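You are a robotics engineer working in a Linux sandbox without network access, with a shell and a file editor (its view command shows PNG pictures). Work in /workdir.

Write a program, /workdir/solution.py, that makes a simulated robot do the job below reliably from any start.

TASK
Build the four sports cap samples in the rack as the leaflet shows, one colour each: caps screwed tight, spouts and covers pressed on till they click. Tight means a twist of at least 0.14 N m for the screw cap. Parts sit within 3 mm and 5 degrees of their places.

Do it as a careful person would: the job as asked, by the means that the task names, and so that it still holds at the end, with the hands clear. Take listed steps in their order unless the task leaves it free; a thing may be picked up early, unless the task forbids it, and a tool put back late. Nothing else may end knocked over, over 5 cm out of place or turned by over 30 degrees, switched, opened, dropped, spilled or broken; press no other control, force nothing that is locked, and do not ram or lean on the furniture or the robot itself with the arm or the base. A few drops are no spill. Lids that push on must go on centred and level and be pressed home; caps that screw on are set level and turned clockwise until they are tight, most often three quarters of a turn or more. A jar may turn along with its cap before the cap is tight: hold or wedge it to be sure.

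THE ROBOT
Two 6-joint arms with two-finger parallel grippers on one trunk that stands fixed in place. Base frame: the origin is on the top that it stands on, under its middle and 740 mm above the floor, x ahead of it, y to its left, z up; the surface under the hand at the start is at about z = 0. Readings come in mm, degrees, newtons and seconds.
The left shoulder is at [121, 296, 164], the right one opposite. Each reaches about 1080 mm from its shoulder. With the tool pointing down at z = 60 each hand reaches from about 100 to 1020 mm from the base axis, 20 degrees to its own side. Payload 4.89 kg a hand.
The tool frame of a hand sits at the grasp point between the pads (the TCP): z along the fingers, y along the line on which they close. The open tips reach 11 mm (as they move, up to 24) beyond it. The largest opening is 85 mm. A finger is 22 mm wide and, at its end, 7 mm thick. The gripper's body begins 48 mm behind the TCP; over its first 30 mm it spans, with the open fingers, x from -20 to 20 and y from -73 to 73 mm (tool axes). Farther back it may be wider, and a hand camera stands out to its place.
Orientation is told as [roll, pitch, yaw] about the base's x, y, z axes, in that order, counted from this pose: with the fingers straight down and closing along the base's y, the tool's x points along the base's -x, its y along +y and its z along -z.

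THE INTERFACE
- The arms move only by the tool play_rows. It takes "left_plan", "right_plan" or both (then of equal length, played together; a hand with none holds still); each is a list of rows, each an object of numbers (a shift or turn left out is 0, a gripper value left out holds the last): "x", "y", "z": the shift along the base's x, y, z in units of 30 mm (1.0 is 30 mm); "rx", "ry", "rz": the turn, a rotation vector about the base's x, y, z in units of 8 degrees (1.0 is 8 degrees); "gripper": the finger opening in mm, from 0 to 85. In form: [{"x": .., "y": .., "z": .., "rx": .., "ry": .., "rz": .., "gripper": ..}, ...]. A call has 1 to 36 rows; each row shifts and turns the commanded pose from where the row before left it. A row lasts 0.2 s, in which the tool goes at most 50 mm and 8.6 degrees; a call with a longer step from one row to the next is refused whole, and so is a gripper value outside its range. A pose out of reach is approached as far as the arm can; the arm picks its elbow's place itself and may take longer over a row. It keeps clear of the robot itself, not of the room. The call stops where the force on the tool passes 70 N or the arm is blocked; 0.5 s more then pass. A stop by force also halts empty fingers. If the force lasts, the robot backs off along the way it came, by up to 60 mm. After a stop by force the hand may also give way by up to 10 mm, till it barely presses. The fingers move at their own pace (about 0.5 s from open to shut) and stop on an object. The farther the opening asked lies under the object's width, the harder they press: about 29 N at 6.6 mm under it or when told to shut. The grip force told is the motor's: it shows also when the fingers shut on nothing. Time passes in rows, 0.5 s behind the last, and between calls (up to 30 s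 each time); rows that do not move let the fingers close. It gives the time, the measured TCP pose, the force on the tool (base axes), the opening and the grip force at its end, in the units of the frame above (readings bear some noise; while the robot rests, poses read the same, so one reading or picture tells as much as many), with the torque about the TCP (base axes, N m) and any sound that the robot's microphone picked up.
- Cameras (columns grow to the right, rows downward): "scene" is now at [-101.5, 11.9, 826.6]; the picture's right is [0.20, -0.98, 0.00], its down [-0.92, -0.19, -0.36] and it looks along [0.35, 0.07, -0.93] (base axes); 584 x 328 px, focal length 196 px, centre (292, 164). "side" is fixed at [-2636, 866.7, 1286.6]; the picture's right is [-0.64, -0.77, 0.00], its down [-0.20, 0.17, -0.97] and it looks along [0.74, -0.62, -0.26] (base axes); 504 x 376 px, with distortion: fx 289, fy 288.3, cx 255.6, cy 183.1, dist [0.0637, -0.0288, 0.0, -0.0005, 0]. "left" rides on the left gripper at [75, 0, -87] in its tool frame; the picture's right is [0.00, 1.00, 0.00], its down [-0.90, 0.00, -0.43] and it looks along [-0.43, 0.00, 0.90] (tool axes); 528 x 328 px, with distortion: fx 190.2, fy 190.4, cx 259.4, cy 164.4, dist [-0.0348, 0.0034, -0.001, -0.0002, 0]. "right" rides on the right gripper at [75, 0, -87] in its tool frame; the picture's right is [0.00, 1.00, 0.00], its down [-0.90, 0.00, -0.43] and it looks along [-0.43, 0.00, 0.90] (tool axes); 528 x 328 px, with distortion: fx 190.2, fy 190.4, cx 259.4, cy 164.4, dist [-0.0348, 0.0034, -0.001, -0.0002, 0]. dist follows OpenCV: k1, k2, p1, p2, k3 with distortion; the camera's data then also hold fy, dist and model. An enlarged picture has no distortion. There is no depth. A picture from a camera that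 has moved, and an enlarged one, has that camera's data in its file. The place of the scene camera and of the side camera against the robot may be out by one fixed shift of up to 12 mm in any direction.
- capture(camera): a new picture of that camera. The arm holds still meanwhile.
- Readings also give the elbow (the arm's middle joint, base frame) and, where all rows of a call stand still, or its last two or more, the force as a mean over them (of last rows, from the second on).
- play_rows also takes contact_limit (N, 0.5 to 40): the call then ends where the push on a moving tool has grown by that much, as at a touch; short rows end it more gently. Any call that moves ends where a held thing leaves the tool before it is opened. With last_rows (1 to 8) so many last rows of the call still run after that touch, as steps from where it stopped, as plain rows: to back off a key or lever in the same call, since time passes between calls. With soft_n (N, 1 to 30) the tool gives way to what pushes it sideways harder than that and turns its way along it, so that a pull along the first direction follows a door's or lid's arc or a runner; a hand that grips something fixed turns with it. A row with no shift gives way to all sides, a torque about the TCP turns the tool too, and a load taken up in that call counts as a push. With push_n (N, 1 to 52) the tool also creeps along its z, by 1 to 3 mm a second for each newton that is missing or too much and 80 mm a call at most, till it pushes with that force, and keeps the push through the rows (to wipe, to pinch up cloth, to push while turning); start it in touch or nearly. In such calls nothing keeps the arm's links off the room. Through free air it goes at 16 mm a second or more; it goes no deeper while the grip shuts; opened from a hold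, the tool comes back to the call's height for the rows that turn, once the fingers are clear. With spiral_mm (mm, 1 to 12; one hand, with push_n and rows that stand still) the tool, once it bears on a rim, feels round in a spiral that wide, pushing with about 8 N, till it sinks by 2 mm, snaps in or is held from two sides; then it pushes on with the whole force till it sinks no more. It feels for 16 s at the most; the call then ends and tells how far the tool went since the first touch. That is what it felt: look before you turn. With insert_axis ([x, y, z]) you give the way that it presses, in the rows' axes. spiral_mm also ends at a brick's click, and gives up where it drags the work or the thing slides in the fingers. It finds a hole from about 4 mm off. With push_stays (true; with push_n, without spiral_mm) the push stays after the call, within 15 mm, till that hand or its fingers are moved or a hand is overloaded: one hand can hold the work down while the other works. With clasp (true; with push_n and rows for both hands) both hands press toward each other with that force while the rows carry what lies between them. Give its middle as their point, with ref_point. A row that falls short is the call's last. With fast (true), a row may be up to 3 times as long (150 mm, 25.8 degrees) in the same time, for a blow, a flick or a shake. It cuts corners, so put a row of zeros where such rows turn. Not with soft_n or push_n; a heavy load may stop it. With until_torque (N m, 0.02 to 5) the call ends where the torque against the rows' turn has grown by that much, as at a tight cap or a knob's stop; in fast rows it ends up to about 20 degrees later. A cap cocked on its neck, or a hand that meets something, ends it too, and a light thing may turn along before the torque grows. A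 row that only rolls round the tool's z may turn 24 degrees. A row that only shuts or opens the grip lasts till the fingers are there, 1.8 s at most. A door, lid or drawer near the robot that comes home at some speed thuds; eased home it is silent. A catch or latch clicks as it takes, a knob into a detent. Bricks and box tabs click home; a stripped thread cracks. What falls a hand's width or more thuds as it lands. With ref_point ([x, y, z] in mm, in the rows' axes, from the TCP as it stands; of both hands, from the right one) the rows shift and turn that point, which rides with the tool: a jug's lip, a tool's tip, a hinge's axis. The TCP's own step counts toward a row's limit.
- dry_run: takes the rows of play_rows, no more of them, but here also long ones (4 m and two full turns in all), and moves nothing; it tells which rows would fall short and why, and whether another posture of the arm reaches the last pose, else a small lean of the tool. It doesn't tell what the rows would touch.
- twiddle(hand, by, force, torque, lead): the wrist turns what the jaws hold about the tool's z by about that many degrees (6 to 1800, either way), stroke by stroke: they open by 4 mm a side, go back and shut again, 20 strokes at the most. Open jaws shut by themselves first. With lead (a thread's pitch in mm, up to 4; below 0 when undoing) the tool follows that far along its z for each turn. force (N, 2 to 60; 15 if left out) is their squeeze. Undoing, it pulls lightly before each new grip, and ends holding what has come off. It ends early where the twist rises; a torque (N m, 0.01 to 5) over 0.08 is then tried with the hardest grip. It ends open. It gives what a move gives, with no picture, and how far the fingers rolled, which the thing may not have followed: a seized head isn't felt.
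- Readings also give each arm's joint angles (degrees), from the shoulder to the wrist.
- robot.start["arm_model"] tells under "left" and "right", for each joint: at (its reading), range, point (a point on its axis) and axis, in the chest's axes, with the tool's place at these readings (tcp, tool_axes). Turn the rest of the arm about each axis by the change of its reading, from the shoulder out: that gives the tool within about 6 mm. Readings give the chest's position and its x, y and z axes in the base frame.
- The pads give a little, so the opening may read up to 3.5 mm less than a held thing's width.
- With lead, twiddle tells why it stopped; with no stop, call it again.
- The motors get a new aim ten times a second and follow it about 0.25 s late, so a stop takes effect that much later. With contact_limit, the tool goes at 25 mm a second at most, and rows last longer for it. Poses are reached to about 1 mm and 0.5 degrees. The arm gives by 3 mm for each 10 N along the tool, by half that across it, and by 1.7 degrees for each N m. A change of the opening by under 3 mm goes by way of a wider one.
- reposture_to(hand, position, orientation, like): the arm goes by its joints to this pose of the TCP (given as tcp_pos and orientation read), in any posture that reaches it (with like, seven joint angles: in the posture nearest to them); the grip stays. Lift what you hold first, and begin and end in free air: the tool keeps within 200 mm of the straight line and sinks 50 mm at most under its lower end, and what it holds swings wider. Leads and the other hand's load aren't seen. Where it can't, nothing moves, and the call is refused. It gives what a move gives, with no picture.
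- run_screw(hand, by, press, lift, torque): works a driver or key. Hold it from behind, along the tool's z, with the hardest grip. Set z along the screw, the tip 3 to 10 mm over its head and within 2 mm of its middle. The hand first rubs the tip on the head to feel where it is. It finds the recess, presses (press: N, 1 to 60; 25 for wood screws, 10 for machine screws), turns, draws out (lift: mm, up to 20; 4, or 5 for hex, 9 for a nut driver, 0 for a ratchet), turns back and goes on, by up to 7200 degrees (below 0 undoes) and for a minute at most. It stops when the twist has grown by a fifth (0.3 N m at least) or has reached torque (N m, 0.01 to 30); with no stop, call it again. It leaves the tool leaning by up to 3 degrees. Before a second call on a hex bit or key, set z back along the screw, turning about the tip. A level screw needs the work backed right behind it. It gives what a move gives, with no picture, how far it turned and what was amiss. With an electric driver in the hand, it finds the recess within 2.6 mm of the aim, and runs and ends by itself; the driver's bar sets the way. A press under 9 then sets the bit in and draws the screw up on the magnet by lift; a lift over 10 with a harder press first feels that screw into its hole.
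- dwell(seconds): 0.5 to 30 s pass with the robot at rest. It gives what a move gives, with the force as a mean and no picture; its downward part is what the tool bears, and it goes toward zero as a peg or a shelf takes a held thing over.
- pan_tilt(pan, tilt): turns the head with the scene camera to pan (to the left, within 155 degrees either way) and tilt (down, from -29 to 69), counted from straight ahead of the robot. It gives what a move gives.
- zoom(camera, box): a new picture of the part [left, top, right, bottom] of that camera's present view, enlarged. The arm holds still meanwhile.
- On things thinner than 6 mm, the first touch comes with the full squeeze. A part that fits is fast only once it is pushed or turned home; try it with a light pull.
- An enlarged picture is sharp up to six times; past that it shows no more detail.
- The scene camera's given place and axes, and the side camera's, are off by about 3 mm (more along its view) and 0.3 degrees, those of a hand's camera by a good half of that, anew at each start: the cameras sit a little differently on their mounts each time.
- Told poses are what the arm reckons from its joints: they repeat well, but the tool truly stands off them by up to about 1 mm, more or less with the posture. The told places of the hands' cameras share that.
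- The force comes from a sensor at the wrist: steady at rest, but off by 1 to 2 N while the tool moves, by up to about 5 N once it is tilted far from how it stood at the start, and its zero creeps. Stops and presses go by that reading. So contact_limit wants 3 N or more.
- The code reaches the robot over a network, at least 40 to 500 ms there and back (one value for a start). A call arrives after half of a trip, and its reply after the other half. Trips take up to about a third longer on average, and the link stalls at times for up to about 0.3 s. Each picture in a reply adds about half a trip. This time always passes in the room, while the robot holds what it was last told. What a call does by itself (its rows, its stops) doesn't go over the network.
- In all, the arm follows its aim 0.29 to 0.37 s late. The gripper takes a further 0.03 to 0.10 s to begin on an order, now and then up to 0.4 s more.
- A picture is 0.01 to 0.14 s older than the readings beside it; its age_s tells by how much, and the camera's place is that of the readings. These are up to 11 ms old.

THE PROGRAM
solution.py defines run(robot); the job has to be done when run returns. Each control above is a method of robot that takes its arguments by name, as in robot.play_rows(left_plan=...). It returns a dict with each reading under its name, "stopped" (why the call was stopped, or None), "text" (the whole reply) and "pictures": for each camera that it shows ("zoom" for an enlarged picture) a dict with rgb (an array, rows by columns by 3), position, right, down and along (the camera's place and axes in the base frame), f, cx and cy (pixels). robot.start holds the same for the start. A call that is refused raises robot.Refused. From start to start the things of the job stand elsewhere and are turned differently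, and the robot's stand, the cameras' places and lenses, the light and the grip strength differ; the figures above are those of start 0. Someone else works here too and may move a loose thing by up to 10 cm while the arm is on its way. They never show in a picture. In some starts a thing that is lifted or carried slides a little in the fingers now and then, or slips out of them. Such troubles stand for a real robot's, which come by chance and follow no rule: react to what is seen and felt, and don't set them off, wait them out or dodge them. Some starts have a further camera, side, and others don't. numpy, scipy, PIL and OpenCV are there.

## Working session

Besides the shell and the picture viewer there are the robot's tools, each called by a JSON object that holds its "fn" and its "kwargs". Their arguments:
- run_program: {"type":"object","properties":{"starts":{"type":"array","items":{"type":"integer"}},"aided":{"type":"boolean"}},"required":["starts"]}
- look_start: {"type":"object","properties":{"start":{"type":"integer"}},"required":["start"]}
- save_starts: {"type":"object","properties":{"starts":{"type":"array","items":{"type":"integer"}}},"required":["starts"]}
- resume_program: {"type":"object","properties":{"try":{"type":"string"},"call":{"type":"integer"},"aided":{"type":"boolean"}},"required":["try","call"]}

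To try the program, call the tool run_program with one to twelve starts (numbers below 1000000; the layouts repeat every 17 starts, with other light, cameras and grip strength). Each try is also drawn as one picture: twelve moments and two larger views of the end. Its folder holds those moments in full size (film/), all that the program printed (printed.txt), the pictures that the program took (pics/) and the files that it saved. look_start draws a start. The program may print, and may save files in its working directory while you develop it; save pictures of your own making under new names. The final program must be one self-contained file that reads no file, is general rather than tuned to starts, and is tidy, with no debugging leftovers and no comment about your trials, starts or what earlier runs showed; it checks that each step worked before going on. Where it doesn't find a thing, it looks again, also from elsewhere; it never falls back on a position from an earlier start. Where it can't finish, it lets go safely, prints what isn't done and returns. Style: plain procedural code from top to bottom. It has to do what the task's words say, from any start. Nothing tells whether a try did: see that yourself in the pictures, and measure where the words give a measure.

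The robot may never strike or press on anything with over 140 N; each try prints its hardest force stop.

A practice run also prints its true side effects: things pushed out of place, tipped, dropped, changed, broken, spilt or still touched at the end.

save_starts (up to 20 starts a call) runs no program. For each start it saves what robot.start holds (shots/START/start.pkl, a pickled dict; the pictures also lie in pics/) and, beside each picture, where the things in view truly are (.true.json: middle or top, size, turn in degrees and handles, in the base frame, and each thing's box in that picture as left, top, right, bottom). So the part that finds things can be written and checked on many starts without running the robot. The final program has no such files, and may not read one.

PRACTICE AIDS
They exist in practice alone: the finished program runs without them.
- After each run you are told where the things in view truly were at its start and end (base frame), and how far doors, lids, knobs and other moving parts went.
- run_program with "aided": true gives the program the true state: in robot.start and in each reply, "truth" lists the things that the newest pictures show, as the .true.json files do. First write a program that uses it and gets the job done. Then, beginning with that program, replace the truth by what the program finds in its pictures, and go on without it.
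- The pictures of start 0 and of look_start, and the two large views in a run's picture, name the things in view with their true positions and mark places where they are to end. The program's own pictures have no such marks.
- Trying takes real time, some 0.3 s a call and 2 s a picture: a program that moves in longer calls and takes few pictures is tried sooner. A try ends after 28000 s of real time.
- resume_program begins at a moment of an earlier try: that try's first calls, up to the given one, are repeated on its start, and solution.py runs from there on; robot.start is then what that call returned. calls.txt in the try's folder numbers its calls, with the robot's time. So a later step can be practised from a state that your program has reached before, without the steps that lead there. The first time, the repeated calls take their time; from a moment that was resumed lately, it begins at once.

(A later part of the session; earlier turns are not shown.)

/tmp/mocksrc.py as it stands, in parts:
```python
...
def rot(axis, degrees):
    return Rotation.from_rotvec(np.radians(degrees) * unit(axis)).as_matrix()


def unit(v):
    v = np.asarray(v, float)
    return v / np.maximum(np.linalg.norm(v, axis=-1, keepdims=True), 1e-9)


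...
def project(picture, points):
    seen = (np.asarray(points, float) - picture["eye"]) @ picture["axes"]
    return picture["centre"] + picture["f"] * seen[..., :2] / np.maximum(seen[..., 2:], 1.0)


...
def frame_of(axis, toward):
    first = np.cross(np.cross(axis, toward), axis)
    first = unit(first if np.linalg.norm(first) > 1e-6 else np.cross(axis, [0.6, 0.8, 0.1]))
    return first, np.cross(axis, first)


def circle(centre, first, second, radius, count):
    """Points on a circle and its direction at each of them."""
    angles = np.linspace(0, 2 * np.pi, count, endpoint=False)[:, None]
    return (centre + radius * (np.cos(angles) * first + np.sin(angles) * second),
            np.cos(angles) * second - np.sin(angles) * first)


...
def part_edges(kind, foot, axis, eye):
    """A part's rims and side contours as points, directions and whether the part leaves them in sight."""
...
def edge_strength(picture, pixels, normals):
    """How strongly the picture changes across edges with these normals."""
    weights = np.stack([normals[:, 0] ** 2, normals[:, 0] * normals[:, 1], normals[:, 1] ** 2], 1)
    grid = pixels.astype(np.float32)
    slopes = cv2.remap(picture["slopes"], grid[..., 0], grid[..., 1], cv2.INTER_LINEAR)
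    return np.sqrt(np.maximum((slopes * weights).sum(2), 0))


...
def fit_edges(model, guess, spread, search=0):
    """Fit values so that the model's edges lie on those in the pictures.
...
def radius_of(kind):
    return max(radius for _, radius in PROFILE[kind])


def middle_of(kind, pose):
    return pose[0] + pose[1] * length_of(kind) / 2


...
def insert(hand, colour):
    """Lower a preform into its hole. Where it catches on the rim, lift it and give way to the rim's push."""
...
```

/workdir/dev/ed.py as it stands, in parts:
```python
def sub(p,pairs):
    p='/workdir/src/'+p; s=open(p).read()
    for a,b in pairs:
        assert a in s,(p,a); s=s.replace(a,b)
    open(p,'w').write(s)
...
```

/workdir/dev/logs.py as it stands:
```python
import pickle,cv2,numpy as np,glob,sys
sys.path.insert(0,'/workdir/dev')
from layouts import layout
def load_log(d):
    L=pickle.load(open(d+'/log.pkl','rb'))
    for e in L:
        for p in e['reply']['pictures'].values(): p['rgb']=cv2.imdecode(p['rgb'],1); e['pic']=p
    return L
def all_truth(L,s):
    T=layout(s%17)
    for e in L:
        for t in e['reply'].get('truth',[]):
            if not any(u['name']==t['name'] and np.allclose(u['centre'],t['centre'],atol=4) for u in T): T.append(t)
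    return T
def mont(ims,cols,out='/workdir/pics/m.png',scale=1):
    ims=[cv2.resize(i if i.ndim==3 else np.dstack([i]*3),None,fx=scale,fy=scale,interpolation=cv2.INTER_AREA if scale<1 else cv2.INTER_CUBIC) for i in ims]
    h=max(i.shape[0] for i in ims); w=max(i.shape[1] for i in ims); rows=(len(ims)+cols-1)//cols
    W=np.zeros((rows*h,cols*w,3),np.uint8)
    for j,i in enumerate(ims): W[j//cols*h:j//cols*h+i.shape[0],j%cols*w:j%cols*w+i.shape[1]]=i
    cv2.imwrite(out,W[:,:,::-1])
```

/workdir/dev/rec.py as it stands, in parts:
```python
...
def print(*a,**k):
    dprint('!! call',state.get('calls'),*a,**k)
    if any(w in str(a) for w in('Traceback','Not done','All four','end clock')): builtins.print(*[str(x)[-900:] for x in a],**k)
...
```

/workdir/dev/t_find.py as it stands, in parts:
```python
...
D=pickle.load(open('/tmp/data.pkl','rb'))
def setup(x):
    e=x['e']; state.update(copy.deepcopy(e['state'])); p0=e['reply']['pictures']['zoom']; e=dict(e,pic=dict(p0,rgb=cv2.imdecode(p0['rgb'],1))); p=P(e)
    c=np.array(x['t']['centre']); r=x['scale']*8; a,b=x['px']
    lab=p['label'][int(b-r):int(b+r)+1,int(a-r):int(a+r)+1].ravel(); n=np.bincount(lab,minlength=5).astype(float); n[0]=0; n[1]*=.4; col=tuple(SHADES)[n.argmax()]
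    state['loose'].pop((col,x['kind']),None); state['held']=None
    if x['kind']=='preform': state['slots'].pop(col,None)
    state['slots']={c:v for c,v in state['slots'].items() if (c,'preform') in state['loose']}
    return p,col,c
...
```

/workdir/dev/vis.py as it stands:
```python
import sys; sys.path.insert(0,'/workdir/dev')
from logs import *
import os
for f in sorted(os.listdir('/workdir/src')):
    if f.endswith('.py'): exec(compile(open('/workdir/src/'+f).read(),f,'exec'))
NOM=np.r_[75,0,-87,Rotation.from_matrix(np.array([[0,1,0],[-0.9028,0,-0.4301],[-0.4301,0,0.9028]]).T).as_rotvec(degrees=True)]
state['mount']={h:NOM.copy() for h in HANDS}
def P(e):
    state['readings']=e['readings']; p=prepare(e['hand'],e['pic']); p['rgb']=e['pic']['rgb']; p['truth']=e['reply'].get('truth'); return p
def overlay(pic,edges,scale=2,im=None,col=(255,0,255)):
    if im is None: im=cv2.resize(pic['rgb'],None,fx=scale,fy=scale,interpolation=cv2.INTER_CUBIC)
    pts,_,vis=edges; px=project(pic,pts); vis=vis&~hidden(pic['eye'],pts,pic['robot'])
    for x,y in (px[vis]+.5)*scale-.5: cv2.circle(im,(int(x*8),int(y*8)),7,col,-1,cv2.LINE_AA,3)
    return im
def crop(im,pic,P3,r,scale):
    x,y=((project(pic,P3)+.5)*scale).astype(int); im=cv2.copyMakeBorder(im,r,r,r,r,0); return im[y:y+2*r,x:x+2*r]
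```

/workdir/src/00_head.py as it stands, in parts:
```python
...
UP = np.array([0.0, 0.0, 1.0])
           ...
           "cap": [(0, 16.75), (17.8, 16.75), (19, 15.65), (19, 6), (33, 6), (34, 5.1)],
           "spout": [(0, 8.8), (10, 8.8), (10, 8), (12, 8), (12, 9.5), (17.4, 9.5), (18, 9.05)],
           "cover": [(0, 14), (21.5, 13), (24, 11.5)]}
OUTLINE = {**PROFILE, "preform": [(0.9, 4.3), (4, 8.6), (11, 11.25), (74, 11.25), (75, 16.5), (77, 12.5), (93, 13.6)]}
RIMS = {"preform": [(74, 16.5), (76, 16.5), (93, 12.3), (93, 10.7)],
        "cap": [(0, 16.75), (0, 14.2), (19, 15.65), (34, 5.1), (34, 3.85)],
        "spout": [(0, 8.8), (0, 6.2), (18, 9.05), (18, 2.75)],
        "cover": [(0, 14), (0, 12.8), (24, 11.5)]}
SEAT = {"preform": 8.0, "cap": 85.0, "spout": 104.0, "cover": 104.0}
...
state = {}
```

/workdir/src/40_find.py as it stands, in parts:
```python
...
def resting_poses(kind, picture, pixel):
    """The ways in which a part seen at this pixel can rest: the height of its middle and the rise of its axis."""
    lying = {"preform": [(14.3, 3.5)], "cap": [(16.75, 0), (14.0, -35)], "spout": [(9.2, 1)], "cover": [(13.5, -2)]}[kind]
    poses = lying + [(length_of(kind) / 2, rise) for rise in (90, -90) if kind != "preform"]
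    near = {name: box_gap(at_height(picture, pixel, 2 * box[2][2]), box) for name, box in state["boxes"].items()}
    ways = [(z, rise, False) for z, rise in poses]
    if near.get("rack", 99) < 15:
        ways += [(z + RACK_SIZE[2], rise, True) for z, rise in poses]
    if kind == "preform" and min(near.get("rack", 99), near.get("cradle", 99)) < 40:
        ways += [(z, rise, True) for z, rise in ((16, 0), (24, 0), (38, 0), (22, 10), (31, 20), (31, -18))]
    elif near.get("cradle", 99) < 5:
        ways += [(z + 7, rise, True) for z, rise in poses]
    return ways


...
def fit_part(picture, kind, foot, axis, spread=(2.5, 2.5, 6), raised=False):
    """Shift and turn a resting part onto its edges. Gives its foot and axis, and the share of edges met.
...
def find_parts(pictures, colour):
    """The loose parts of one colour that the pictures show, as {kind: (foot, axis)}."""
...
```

View /workdir/pics/m.png

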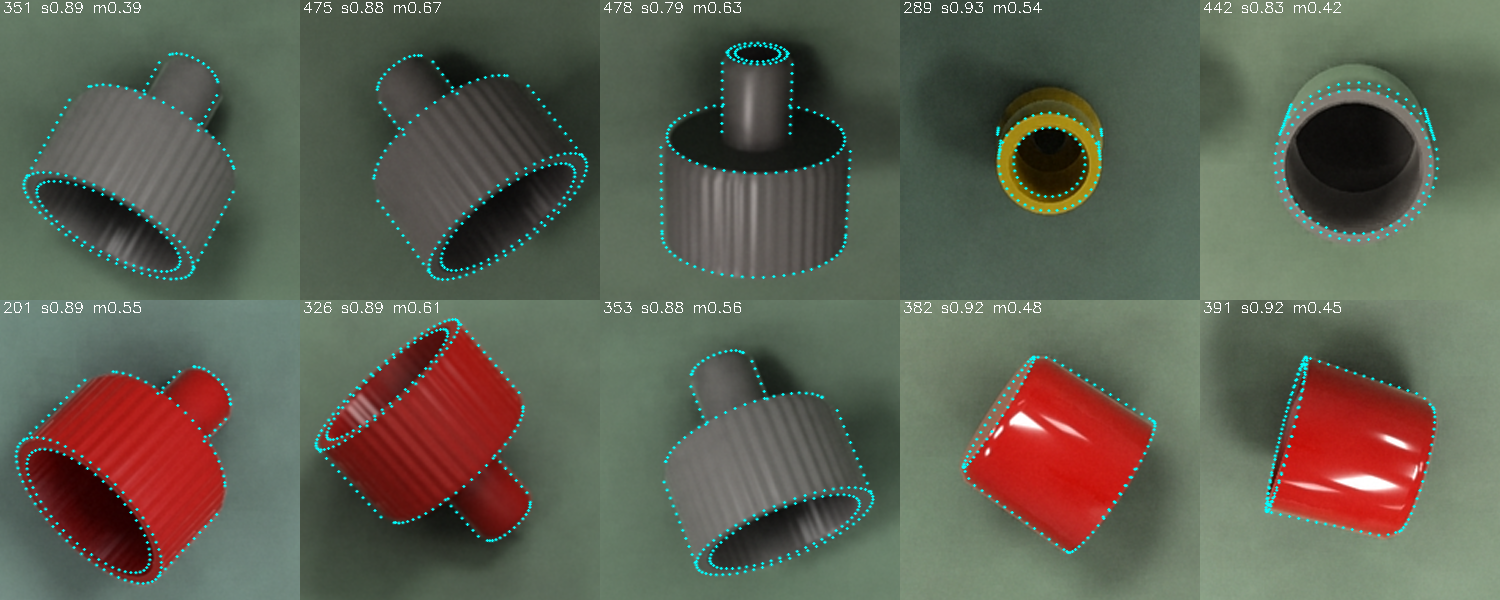

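```bash
cd /workdir; export OMP_NUM_THREADS=1 OPENBLAS_NUM_THREADS=1; cat > /tmp/t.py <<'E'
import sys; sys.path.insert(0,'/workdir/dev')
from t_find import *
import vis
V=vis.__dict__
def one2(i):
    x=D[i]; p,col,c=setup(x); f=find_parts([p],col)
    if x['kind'] not in f: return None
    k=x['kind']; po=f[k]; a=fit_part(p,k,*po); b=fit_part(p,k,*a[:2],raised=True); b=fit_part(p,k,*b[:2],raised=True)
    return (k,x['t']['tilt'],i,middle_of(k,b[:2])[2],np.degrees(np.arcsin(b[1][2])),a[2],b[2],p,a)
sel=[i for i,x in enumerate(D) if not x['usual'] and x['scale']>3 and x['kind']!='preform']
R=[r for r in mp.Pool(2).map(one2,sel) if r]
g=collections.defaultdict(list)
for r in R: g[r[0],round(r[1]/5)*5].append(r[3:7])
for k,v in g.items(): print(k,len(v),np.median(v,0).round(2),np.std(v,0).round(2))
# shape fit for lying covers
C=[r for r in R if r[0]=='cover' and r[1]==90]
for r in C:
    p,a=r[7],r[8]
    def model(v):
        V['PROFILE']['cover']=[(0,14+v[3]),(21.5+v[6],13+v[4]),(24+v[7],11.5+v[5])]; V['RIMS']['cover']=[(0,14+v[3]),(0,12.8),(24+v[7],11.5+v[5])]
        ax=rot(UP,v[2])@a[1]; P_,D_,vis_=part_edges('cover',a[0]+[v[0],v[1],0],ax,p['eye'])
        return [(p,P_,D_,vis_)]
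    try: v,m=fit_edges(model,np.zeros(8),(1,1,3,.5,.5,.7,.01,.3)); print(r[2],v.round(2),round(m,2),round(a[2],2))
    except Exception as e: print(r[2],'x')
E
python3 /tmp/t.py
```

```text
('cap', 125) 41 [ 11.75 -35.33   0.59   0.68] [1.7  5.2  0.08 0.06]
('cap', 90) 7 [14.18 -0.1   0.7   0.79] [1.31 0.35 0.05 0.06]
('spout', 90) 3 [11.37  1.48  0.78  0.8 ] [0.62 0.39 0.09 0.12]
('spout', 180) 7 [ 15.86 -89.65   0.6    0.76] [0.22 0.4  0.04 0.01]
('cover', 90) 12 [12.96  0.05  0.61  0.83] [2.79 0.88 0.1  0.1 ]
('cover', 180) 3 [  9.18 -89.25   0.42   0.58] [6.21 0.32 0.01 0.05]
382 [ 0.21  0.14  0.23 -0.64 -0.2  -0.07  0.    0.27] 0.78 0.47
383 [-0.03 -0.03 -0.   -0.56 -0.16  0.08  0.   -0.14] 0.76 0.7
385 x
386 [ 0.14  0.46  0.81 -0.59  0.1   0.25  0.    0.36] 0.78 0.6
387 x
389 [-0.19 -0.2   0.42 -1.24  0.61 -0.13  0.    0.27] 0.56 0.39
391 [-0.27 -0.58 -1.78 -0.42 -0.01 -0.23  0.   -0.49] 0.59 0.45
392 [-0.03 -0.06  0.04 -0.31 -0.08  0.   -0.   -0.16] 0.74 0.72
394 [ 0.08  0.25  0.49 -0.53  0.1  -0.86  0.    0.1 ] 0.77 0.58
396 [ 0.   -0.4  -0.74 -0.55  0.14  0.17  0.    0.29] 0.81 0.62
397 [ 0.45  0.15  0.64 -0.63 -0.03  0.12  0.    0.22] 0.84 0.55
398 [-0.07  0.56  1.38 -0.43  0.02  0.24 -0.    0.16] 0.84 0.68
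```

```bash
cd /workdir; export OMP_NUM_THREADS=1 OPENBLAS_NUM_THREADS=1; cat > /tmp/t.py <<'E'
import sys; sys.path.insert(0,'/workdir/dev')
from t_find import *
for i,x in enumerate(D):
    if x['scale']>3 and (x['t']['tilt']==180 or (x['kind']=='cap' and x['t']['tilt']==125 and i%5==0)):
        p,col,c=setup(x); k=x['kind']; find_parts([p],col)
        G=sorted([g for g in state['guesses'] if g[1]==k and g[3][2]<-.5],key=lambda g:-g[0])
        if not G: continue
        foot,ax=G[0][2:4]; e1,e2=frame_of(ax,UP); 
        # radial profile of edge strength about the best centre
        best=None
        for dx in np.arange(-1.2,1.3,.3):
          for dy in np.arange(-1.2,1.3,.3):
            rs=np.arange(radius_of(k)-5,radius_of(k)+1,.1); prof=[]
            for r in rs:
                pts,d=circle(foot+dx*e1+dy*e2,e1,e2,r,60); px=project(p,pts); n=unit(project(p,pts+.1*d)-px)@[[0,1],[-1,0]]
                prof.append(np.median(edge_strength(p,px[None],n)))
            prof=np.array(prof)
            if best is None or prof.max()>best.max(): best=prof
        pk=[j for j in range(1,len(rs)-1) if best[j]>best[j-1] and best[j]>=best[j+1] and best[j]>.015]
        print(i,k,col,[(round(rs[j],1),round(float(best[j]),3)) for j in pk])
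E
python3 /tmp/t.py | sed 's/np.float64//g'
```

```text
210 cap blue [((12.0), 0.022), ((12.2), 0.021), ((13.1), 0.027), ((15.4), 0.187), ((15.6), 0.181)]
220 cap yellow [((11.8), 0.036), ((12.5), 0.037), ((12.7), 0.037), ((15.6), 0.19), ((15.8), 0.189)]
288 spout yellow [((6.6), 0.367), ((7.8), 0.027), ((8.9), 0.215), ((9.2), 0.245)]
289 spout yellow [((5.6), 0.112), ((6.6), 0.389), ((9.1), 0.234)]
290 spout yellow [((5.6), 0.154), ((5.9), 0.161), ((6.5), 0.282), ((7.9), 0.022), ((8.9), 0.214), ((9.2), 0.222)]
291 spout yellow [((5.6), 0.126), ((6.7), 0.216), ((7.8), 0.017), ((9.0), 0.272)]
293 spout yellow [((6.7), 0.252), ((9.1), 0.31)]
294 spout yellow [((6.0), 0.167), ((6.7), 0.239), ((6.9), 0.24), ((9.2), 0.303)]
295 spout yellow [((4.6), 0.069), ((6.6), 0.288), ((7.9), 0.02), ((9.2), 0.226)]
325 cap red [((12.0), 0.031), ((12.4), 0.028), ((13.1), 0.028), ((15.3), 0.224)]
330 cap red [((12.3), 0.021), ((12.6), 0.022), ((14.0), 0.084), ((15.5), 0.233)]
335 cap red [((15.5), 0.189)]
350 cap grey [((11.8), 0.024), ((12.4), 0.037), ((12.9), 0.04), ((13.6), 0.059), ((13.8), 0.059), ((14.4), 0.051), ((15.5), 0.1), ((16.3), 0.043), ((16.6), 0.041), ((16.9), 0.038), ((17.4), 0.03)]
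355 cap grey [((11.8), 0.024), ((14.2), 0.159), ((15.1), 0.089), ((15.9), 0.096), ((16.1), 0.096)]
360 cap grey [((12.0), 0.031), ((12.4), 0.035), ((12.8), 0.039), ((13.0), 0.039), ((14.4), 0.211), ((16.3), 0.099)]
365 cap yellow [((11.8), 0.019), ((12.0), 0.02), ((12.2), 0.022), ((13.6), 0.031), ((15.7), 0.257)]
439 cover grey [((9.9), 0.046), ((10.5), 0.077), ((11.6), 0.268), ((13.8), 0.054), ((14.7), 0.019)]
442 cover grey [((9.2), 0.038), ((10.5), 0.073), ((11.7), 0.295), ((13.7), 0.047)]
447 cover grey [((9.9), 0.051), ((10.7), 0.073), ((11.7), 0.323), ((13.9), 0.052)]
475 cap grey [((12.3), 0.033), ((12.9), 0.044), ((14.5), 0.164), ((14.9), 0.118), ((16.1), 0.093), ((16.3), 0.093)]
480 cap grey [((12.6), 0.029), ((14.3), 0.172), ((16.0), 0.064), ((16.3), 0.066), ((16.8), 0.054)]
```

```bash
cd /workdir; export OMP_NUM_THREADS=1 OPENBLAS_NUM_THREADS=1; python3 - <<'E'
import sys; sys.path.insert(0,'dev')
from ed import *
sub('00_head.py',[('"spout": [(0, 8.8), (10, 8.8), (10, 8)','"spout": [(0, 9.1), (10, 9.1), (10, 8)'),('"spout": [(0, 8.8), (0, 6.2)','"spout": [(0, 9.1), (0, 6.6)'),
('"cover": [(0, 14), (21.5, 13), (24, 11.5)]','"cover": [(0, 13.65), (21.5, 12.95), (24, 11.5)]'),('[(0, 14), (0, 12.8), (24, 11.5)]','[(0, 13.65), (0, 11.7), (24, 11.5)]'),
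('"cap": [(0, 16.75), (0, 14.2)','"cap": [(0, 16.6), (0, 14.3)')])
sub('40_find.py',[('"cap": [(16.75, 0), (14.0, -35)], "spout": [(9.2, 1)], "cover": [(13.5, -2)]','"cap": [(16.5, 0), (13.5, -35)], "spout": [(9.3, 1)], "cover": [(13.6, 0)]')])
E
time python3 dev/t_find.py "x['scale']>1.6 or i%3==0"
```

```text
('cap', False, np.False_) 15/15 t 2.1 margin [-0.1   0.05  0.24] score [1.24 1.29 1.5 ] err [4.9 3.3 9.8] false 1
('cap', False, np.True_) 48/48 t 0.5 margin [0.23 0.28 0.38] score [1.41 1.52 1.6 ] err [1.5 1.5 0.5] false 0
('cap', True, np.True_) 72/73 t 0.6 margin [0.37 0.54 0.64] score [1.51 1.7  1.81] err [2.8 2.9 0. ] false 0
('cover', False, np.False_) 6/7 t 0.6 margin [0.08 0.18 0.4 ] score [1.38 1.48 1.75] err [2.1 1.3 0.4] false 0
('cover', False, np.True_) 15/15 t 0.3 margin [0.4  0.48 0.74] score [1.56 1.63 1.81] err [0.8 0.4 0.4] false 0
('cover', True, np.True_) 43/43 t 0.4 margin [0.3  0.49 0.6 ] score [1.54 1.7  1.81] err [1.2 0.9 0. ] false 0
('preform', False, np.False_) 26/32 t 2.6 margin [0.05 0.06 0.27] score [1.12 1.38 1.53] err [5.6 4.8 9.4] false 6
('preform', False, np.True_) 59/62 t 1.6 margin [0.   0.09 0.37] score [1.19 1.42 1.53] err [2.7 3.8 4.2] false 3
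('spout', False, np.False_) 1/2 t 0.6 margin [0.09 0.09 0.09] score [1.53 1.53 1.53] err [0.4 0.1 0. ] false 0
('spout', False, np.True_) 10/10 t 0.3 margin [0.4  0.4  0.44] score [1.67 1.68 1.73] err [0.7 0.7 0.3] false 0
('spout', True, np.False_) 1/1 t 0.8 margin [0.45 0.45 0.45] score [1.9 1.9 1.9] err [1.5 1.8 0. ] false 0
('spout', True, np.True_) 60/60 t 0.4 margin [0.28 0.44 0.56] score [1.53 1.68 1.81] err [1.6 1.  0. ] false 0
171 0 grey preform z18 t86 sc0.9 | - | cover 0 z12 s0.51 m0.46
174 0 grey preform z18 t86 sc0.8 | - | cover 79 z21 s0.51 m0.61
195 1 red preform z14 t87 sc0.6 | - | -
234 11 red preform z31 t107 sc0.7 | preform 119 z31 s0.62 m0.47 | preform 79 z26 s0.64 m0.74
252 11 yellow preform z15 t90 sc2.0 | - | preform 93 z23 s0.80 m0.81
256 11 red preform z16 t83 sc1.8 | preform 86 z14 s0.75 m0.47 | preform 85 z22 s0.79 m0.76
282 11 yellow spout z9 t180 sc0.6 | spout 180 z9 s0.71 m0.63 | spout 0 z9 s0.72 m0.71
303 12 blue preform z14 t87 sc1.0 | preform 86 z14 s0.69 m0.64 | preform 93 z27 s0.76 m0.79
363 12 grey cap z17 t0 sc3.6 | - | -
441 13 grey cover z12 t180 sc1.0 | cover 180 z12 s0.91 m0.67 | cover 90 z14 s0.82 m0.53
450 15 blue preform z15 t90 sc1.0 | preform 90 z15 s0.84 m0.69 | preform 104 z19 s0.83 m0.73
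469 15 grey preform z14 t87 sc2.0 | preform 86 z14 s0.54 m0.71 | preform 87 z20 s0.55 m0.81
real	2m54.101s
user	5m36.505s
sys	0m5.:00s
```

```bash
cd /workdir; export OMP_NUM_THREADS=1 OPENBLAS_NUM_THREADS=1; cat > /tmp/t.py <<'E'
import sys; sys.path.insert(0,'/workdir/dev')
from t_find import *
def one2(i):
    x=D[i]; p,col,c=setup(x); f=find_parts([p],col); k='preform'
    if k not in f: return None
    po=f[k]; b=fit_part(p,k,*po,raised=True); b=fit_part(p,k,*b[:2],raised=True)
    if x['t']['centre'][2]>14.5: return (x['t']['centre'][2],x['t']['tilt'],middle_of(k,po)[2],middle_of(k,b[:2])[2],np.degrees(np.arccos(b[1][2])),b[2])
    im=cv2.resize(p['rgb'],None,fx=2.4,fy=2.4,interpolation=cv2.INTER_CUBIC); overlay(p,part_edges(k,*po,p['eye']),2.4,im,(0,255,255))
    return (x['t']['centre'][2],x['t']['tilt'],middle_of(k,po)[2],middle_of(k,b[:2])[2],np.degrees(np.arccos(b[1][2])),b[2],crop(im,p,c,250,2.4))
sel=[i for i,x in enumerate(D) if not x['usual'] and x['scale']>1.6 and x['kind']=='preform']
R=[r for r in mp.Pool(2).map(one2,sel) if r]
for r in sorted(R,key=lambda r:r[0]): print('[%d %d| %.0f %.0f %.0f %.2f]'%r[:6],end=' ')
mont([r[6] for r in R if len(r)>6][::8][:3],3)
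E
python3 /tmp/t.py
```

```text
[14 86| 14 14 87 0.72] [14 86| 14 11 87 0.82] [14 87| 14 13 87 0.82] [14 87| 14 14 88 0.80] [14 87| 14 14 86 0.85] [14 87| 14 14 87 0.84] [14 87| 14 13 87 0.77] [14 87| 14 15 87 0.90] [14 87| 14 15 87 0.91] [14 87| 14 15 86 0.71] [14 87| 14 15 86 0.74] [14 87| 16 16 86 0.86] [14 87| 18 18 88 0.85] [14 87| 14 14 88 0.76] [14 87| 14 17 87 0.80] [14 87| 17 17 85 0.86] [14 87| 14 14 86 0.66] [14 87| 14 15 86 0.71] [14 87| 14 15 88 0.74] [14 87| 14 16 87 0.79] [14 87| 14 15 88 0.76] [14 87| 14 15 86 0.69] [14 87| 14 20 89 0.73] [14 87| 14 15 86 0.83] [14 87| 15 15 86 0.72] [14 87| 14 18 87 0.83] [14 87| 14 15 87 0.83] [14 87| 14 13 86 0.89] [14 87| 14 12 87 0.83] [14 87| 14 16 88 0.79] [14 87| 14 14 88 0.85] [14 87| 14 15 87 0.80] [14 87| 14 16 87 0.89] [14 87| 14 14 87 0.71] [14 87| 14 16 87 0.75] [14 87| 14 14 86 0.65] [14 87| 14 18 87 0.76] [14 87| 20 15 86 0.74] [14 87| 14 17 88 0.68] [14 87| 14 13 87 0.68] [15 90| 15 15 90 0.83] [15 90| 14 15 92 0.67] [15 90| 14 14 90 0.81] [15 90| 16 16 90 0.71] [15 90| 18 17 90 0.72] [15 90| 16 16 90 0.78] [15 90| 17 17 90 0.91] [15 90| 23 23 93 0.81] [15 90| 17 17 90 0.75] [15 90| 18 18 89 0.91] [15 90| 15 15 91 0.79] [15 90| 14 16 91 0.57] [15 90| 12 12 90 0.73] [15 90| 16 16 89 0.76] [15 90| 14 18 90 0.66] [15 90| 16 16 90 0.80] [16 83| 22 22 85 0.76] [16 89| 16 16 89 0.79] [16 89| 14 17 90 0.81] [16 89| 20 20 90 0.78] [31 108| 29 29 108 0.88] [31 108| 31 31 108 0.86] 
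```

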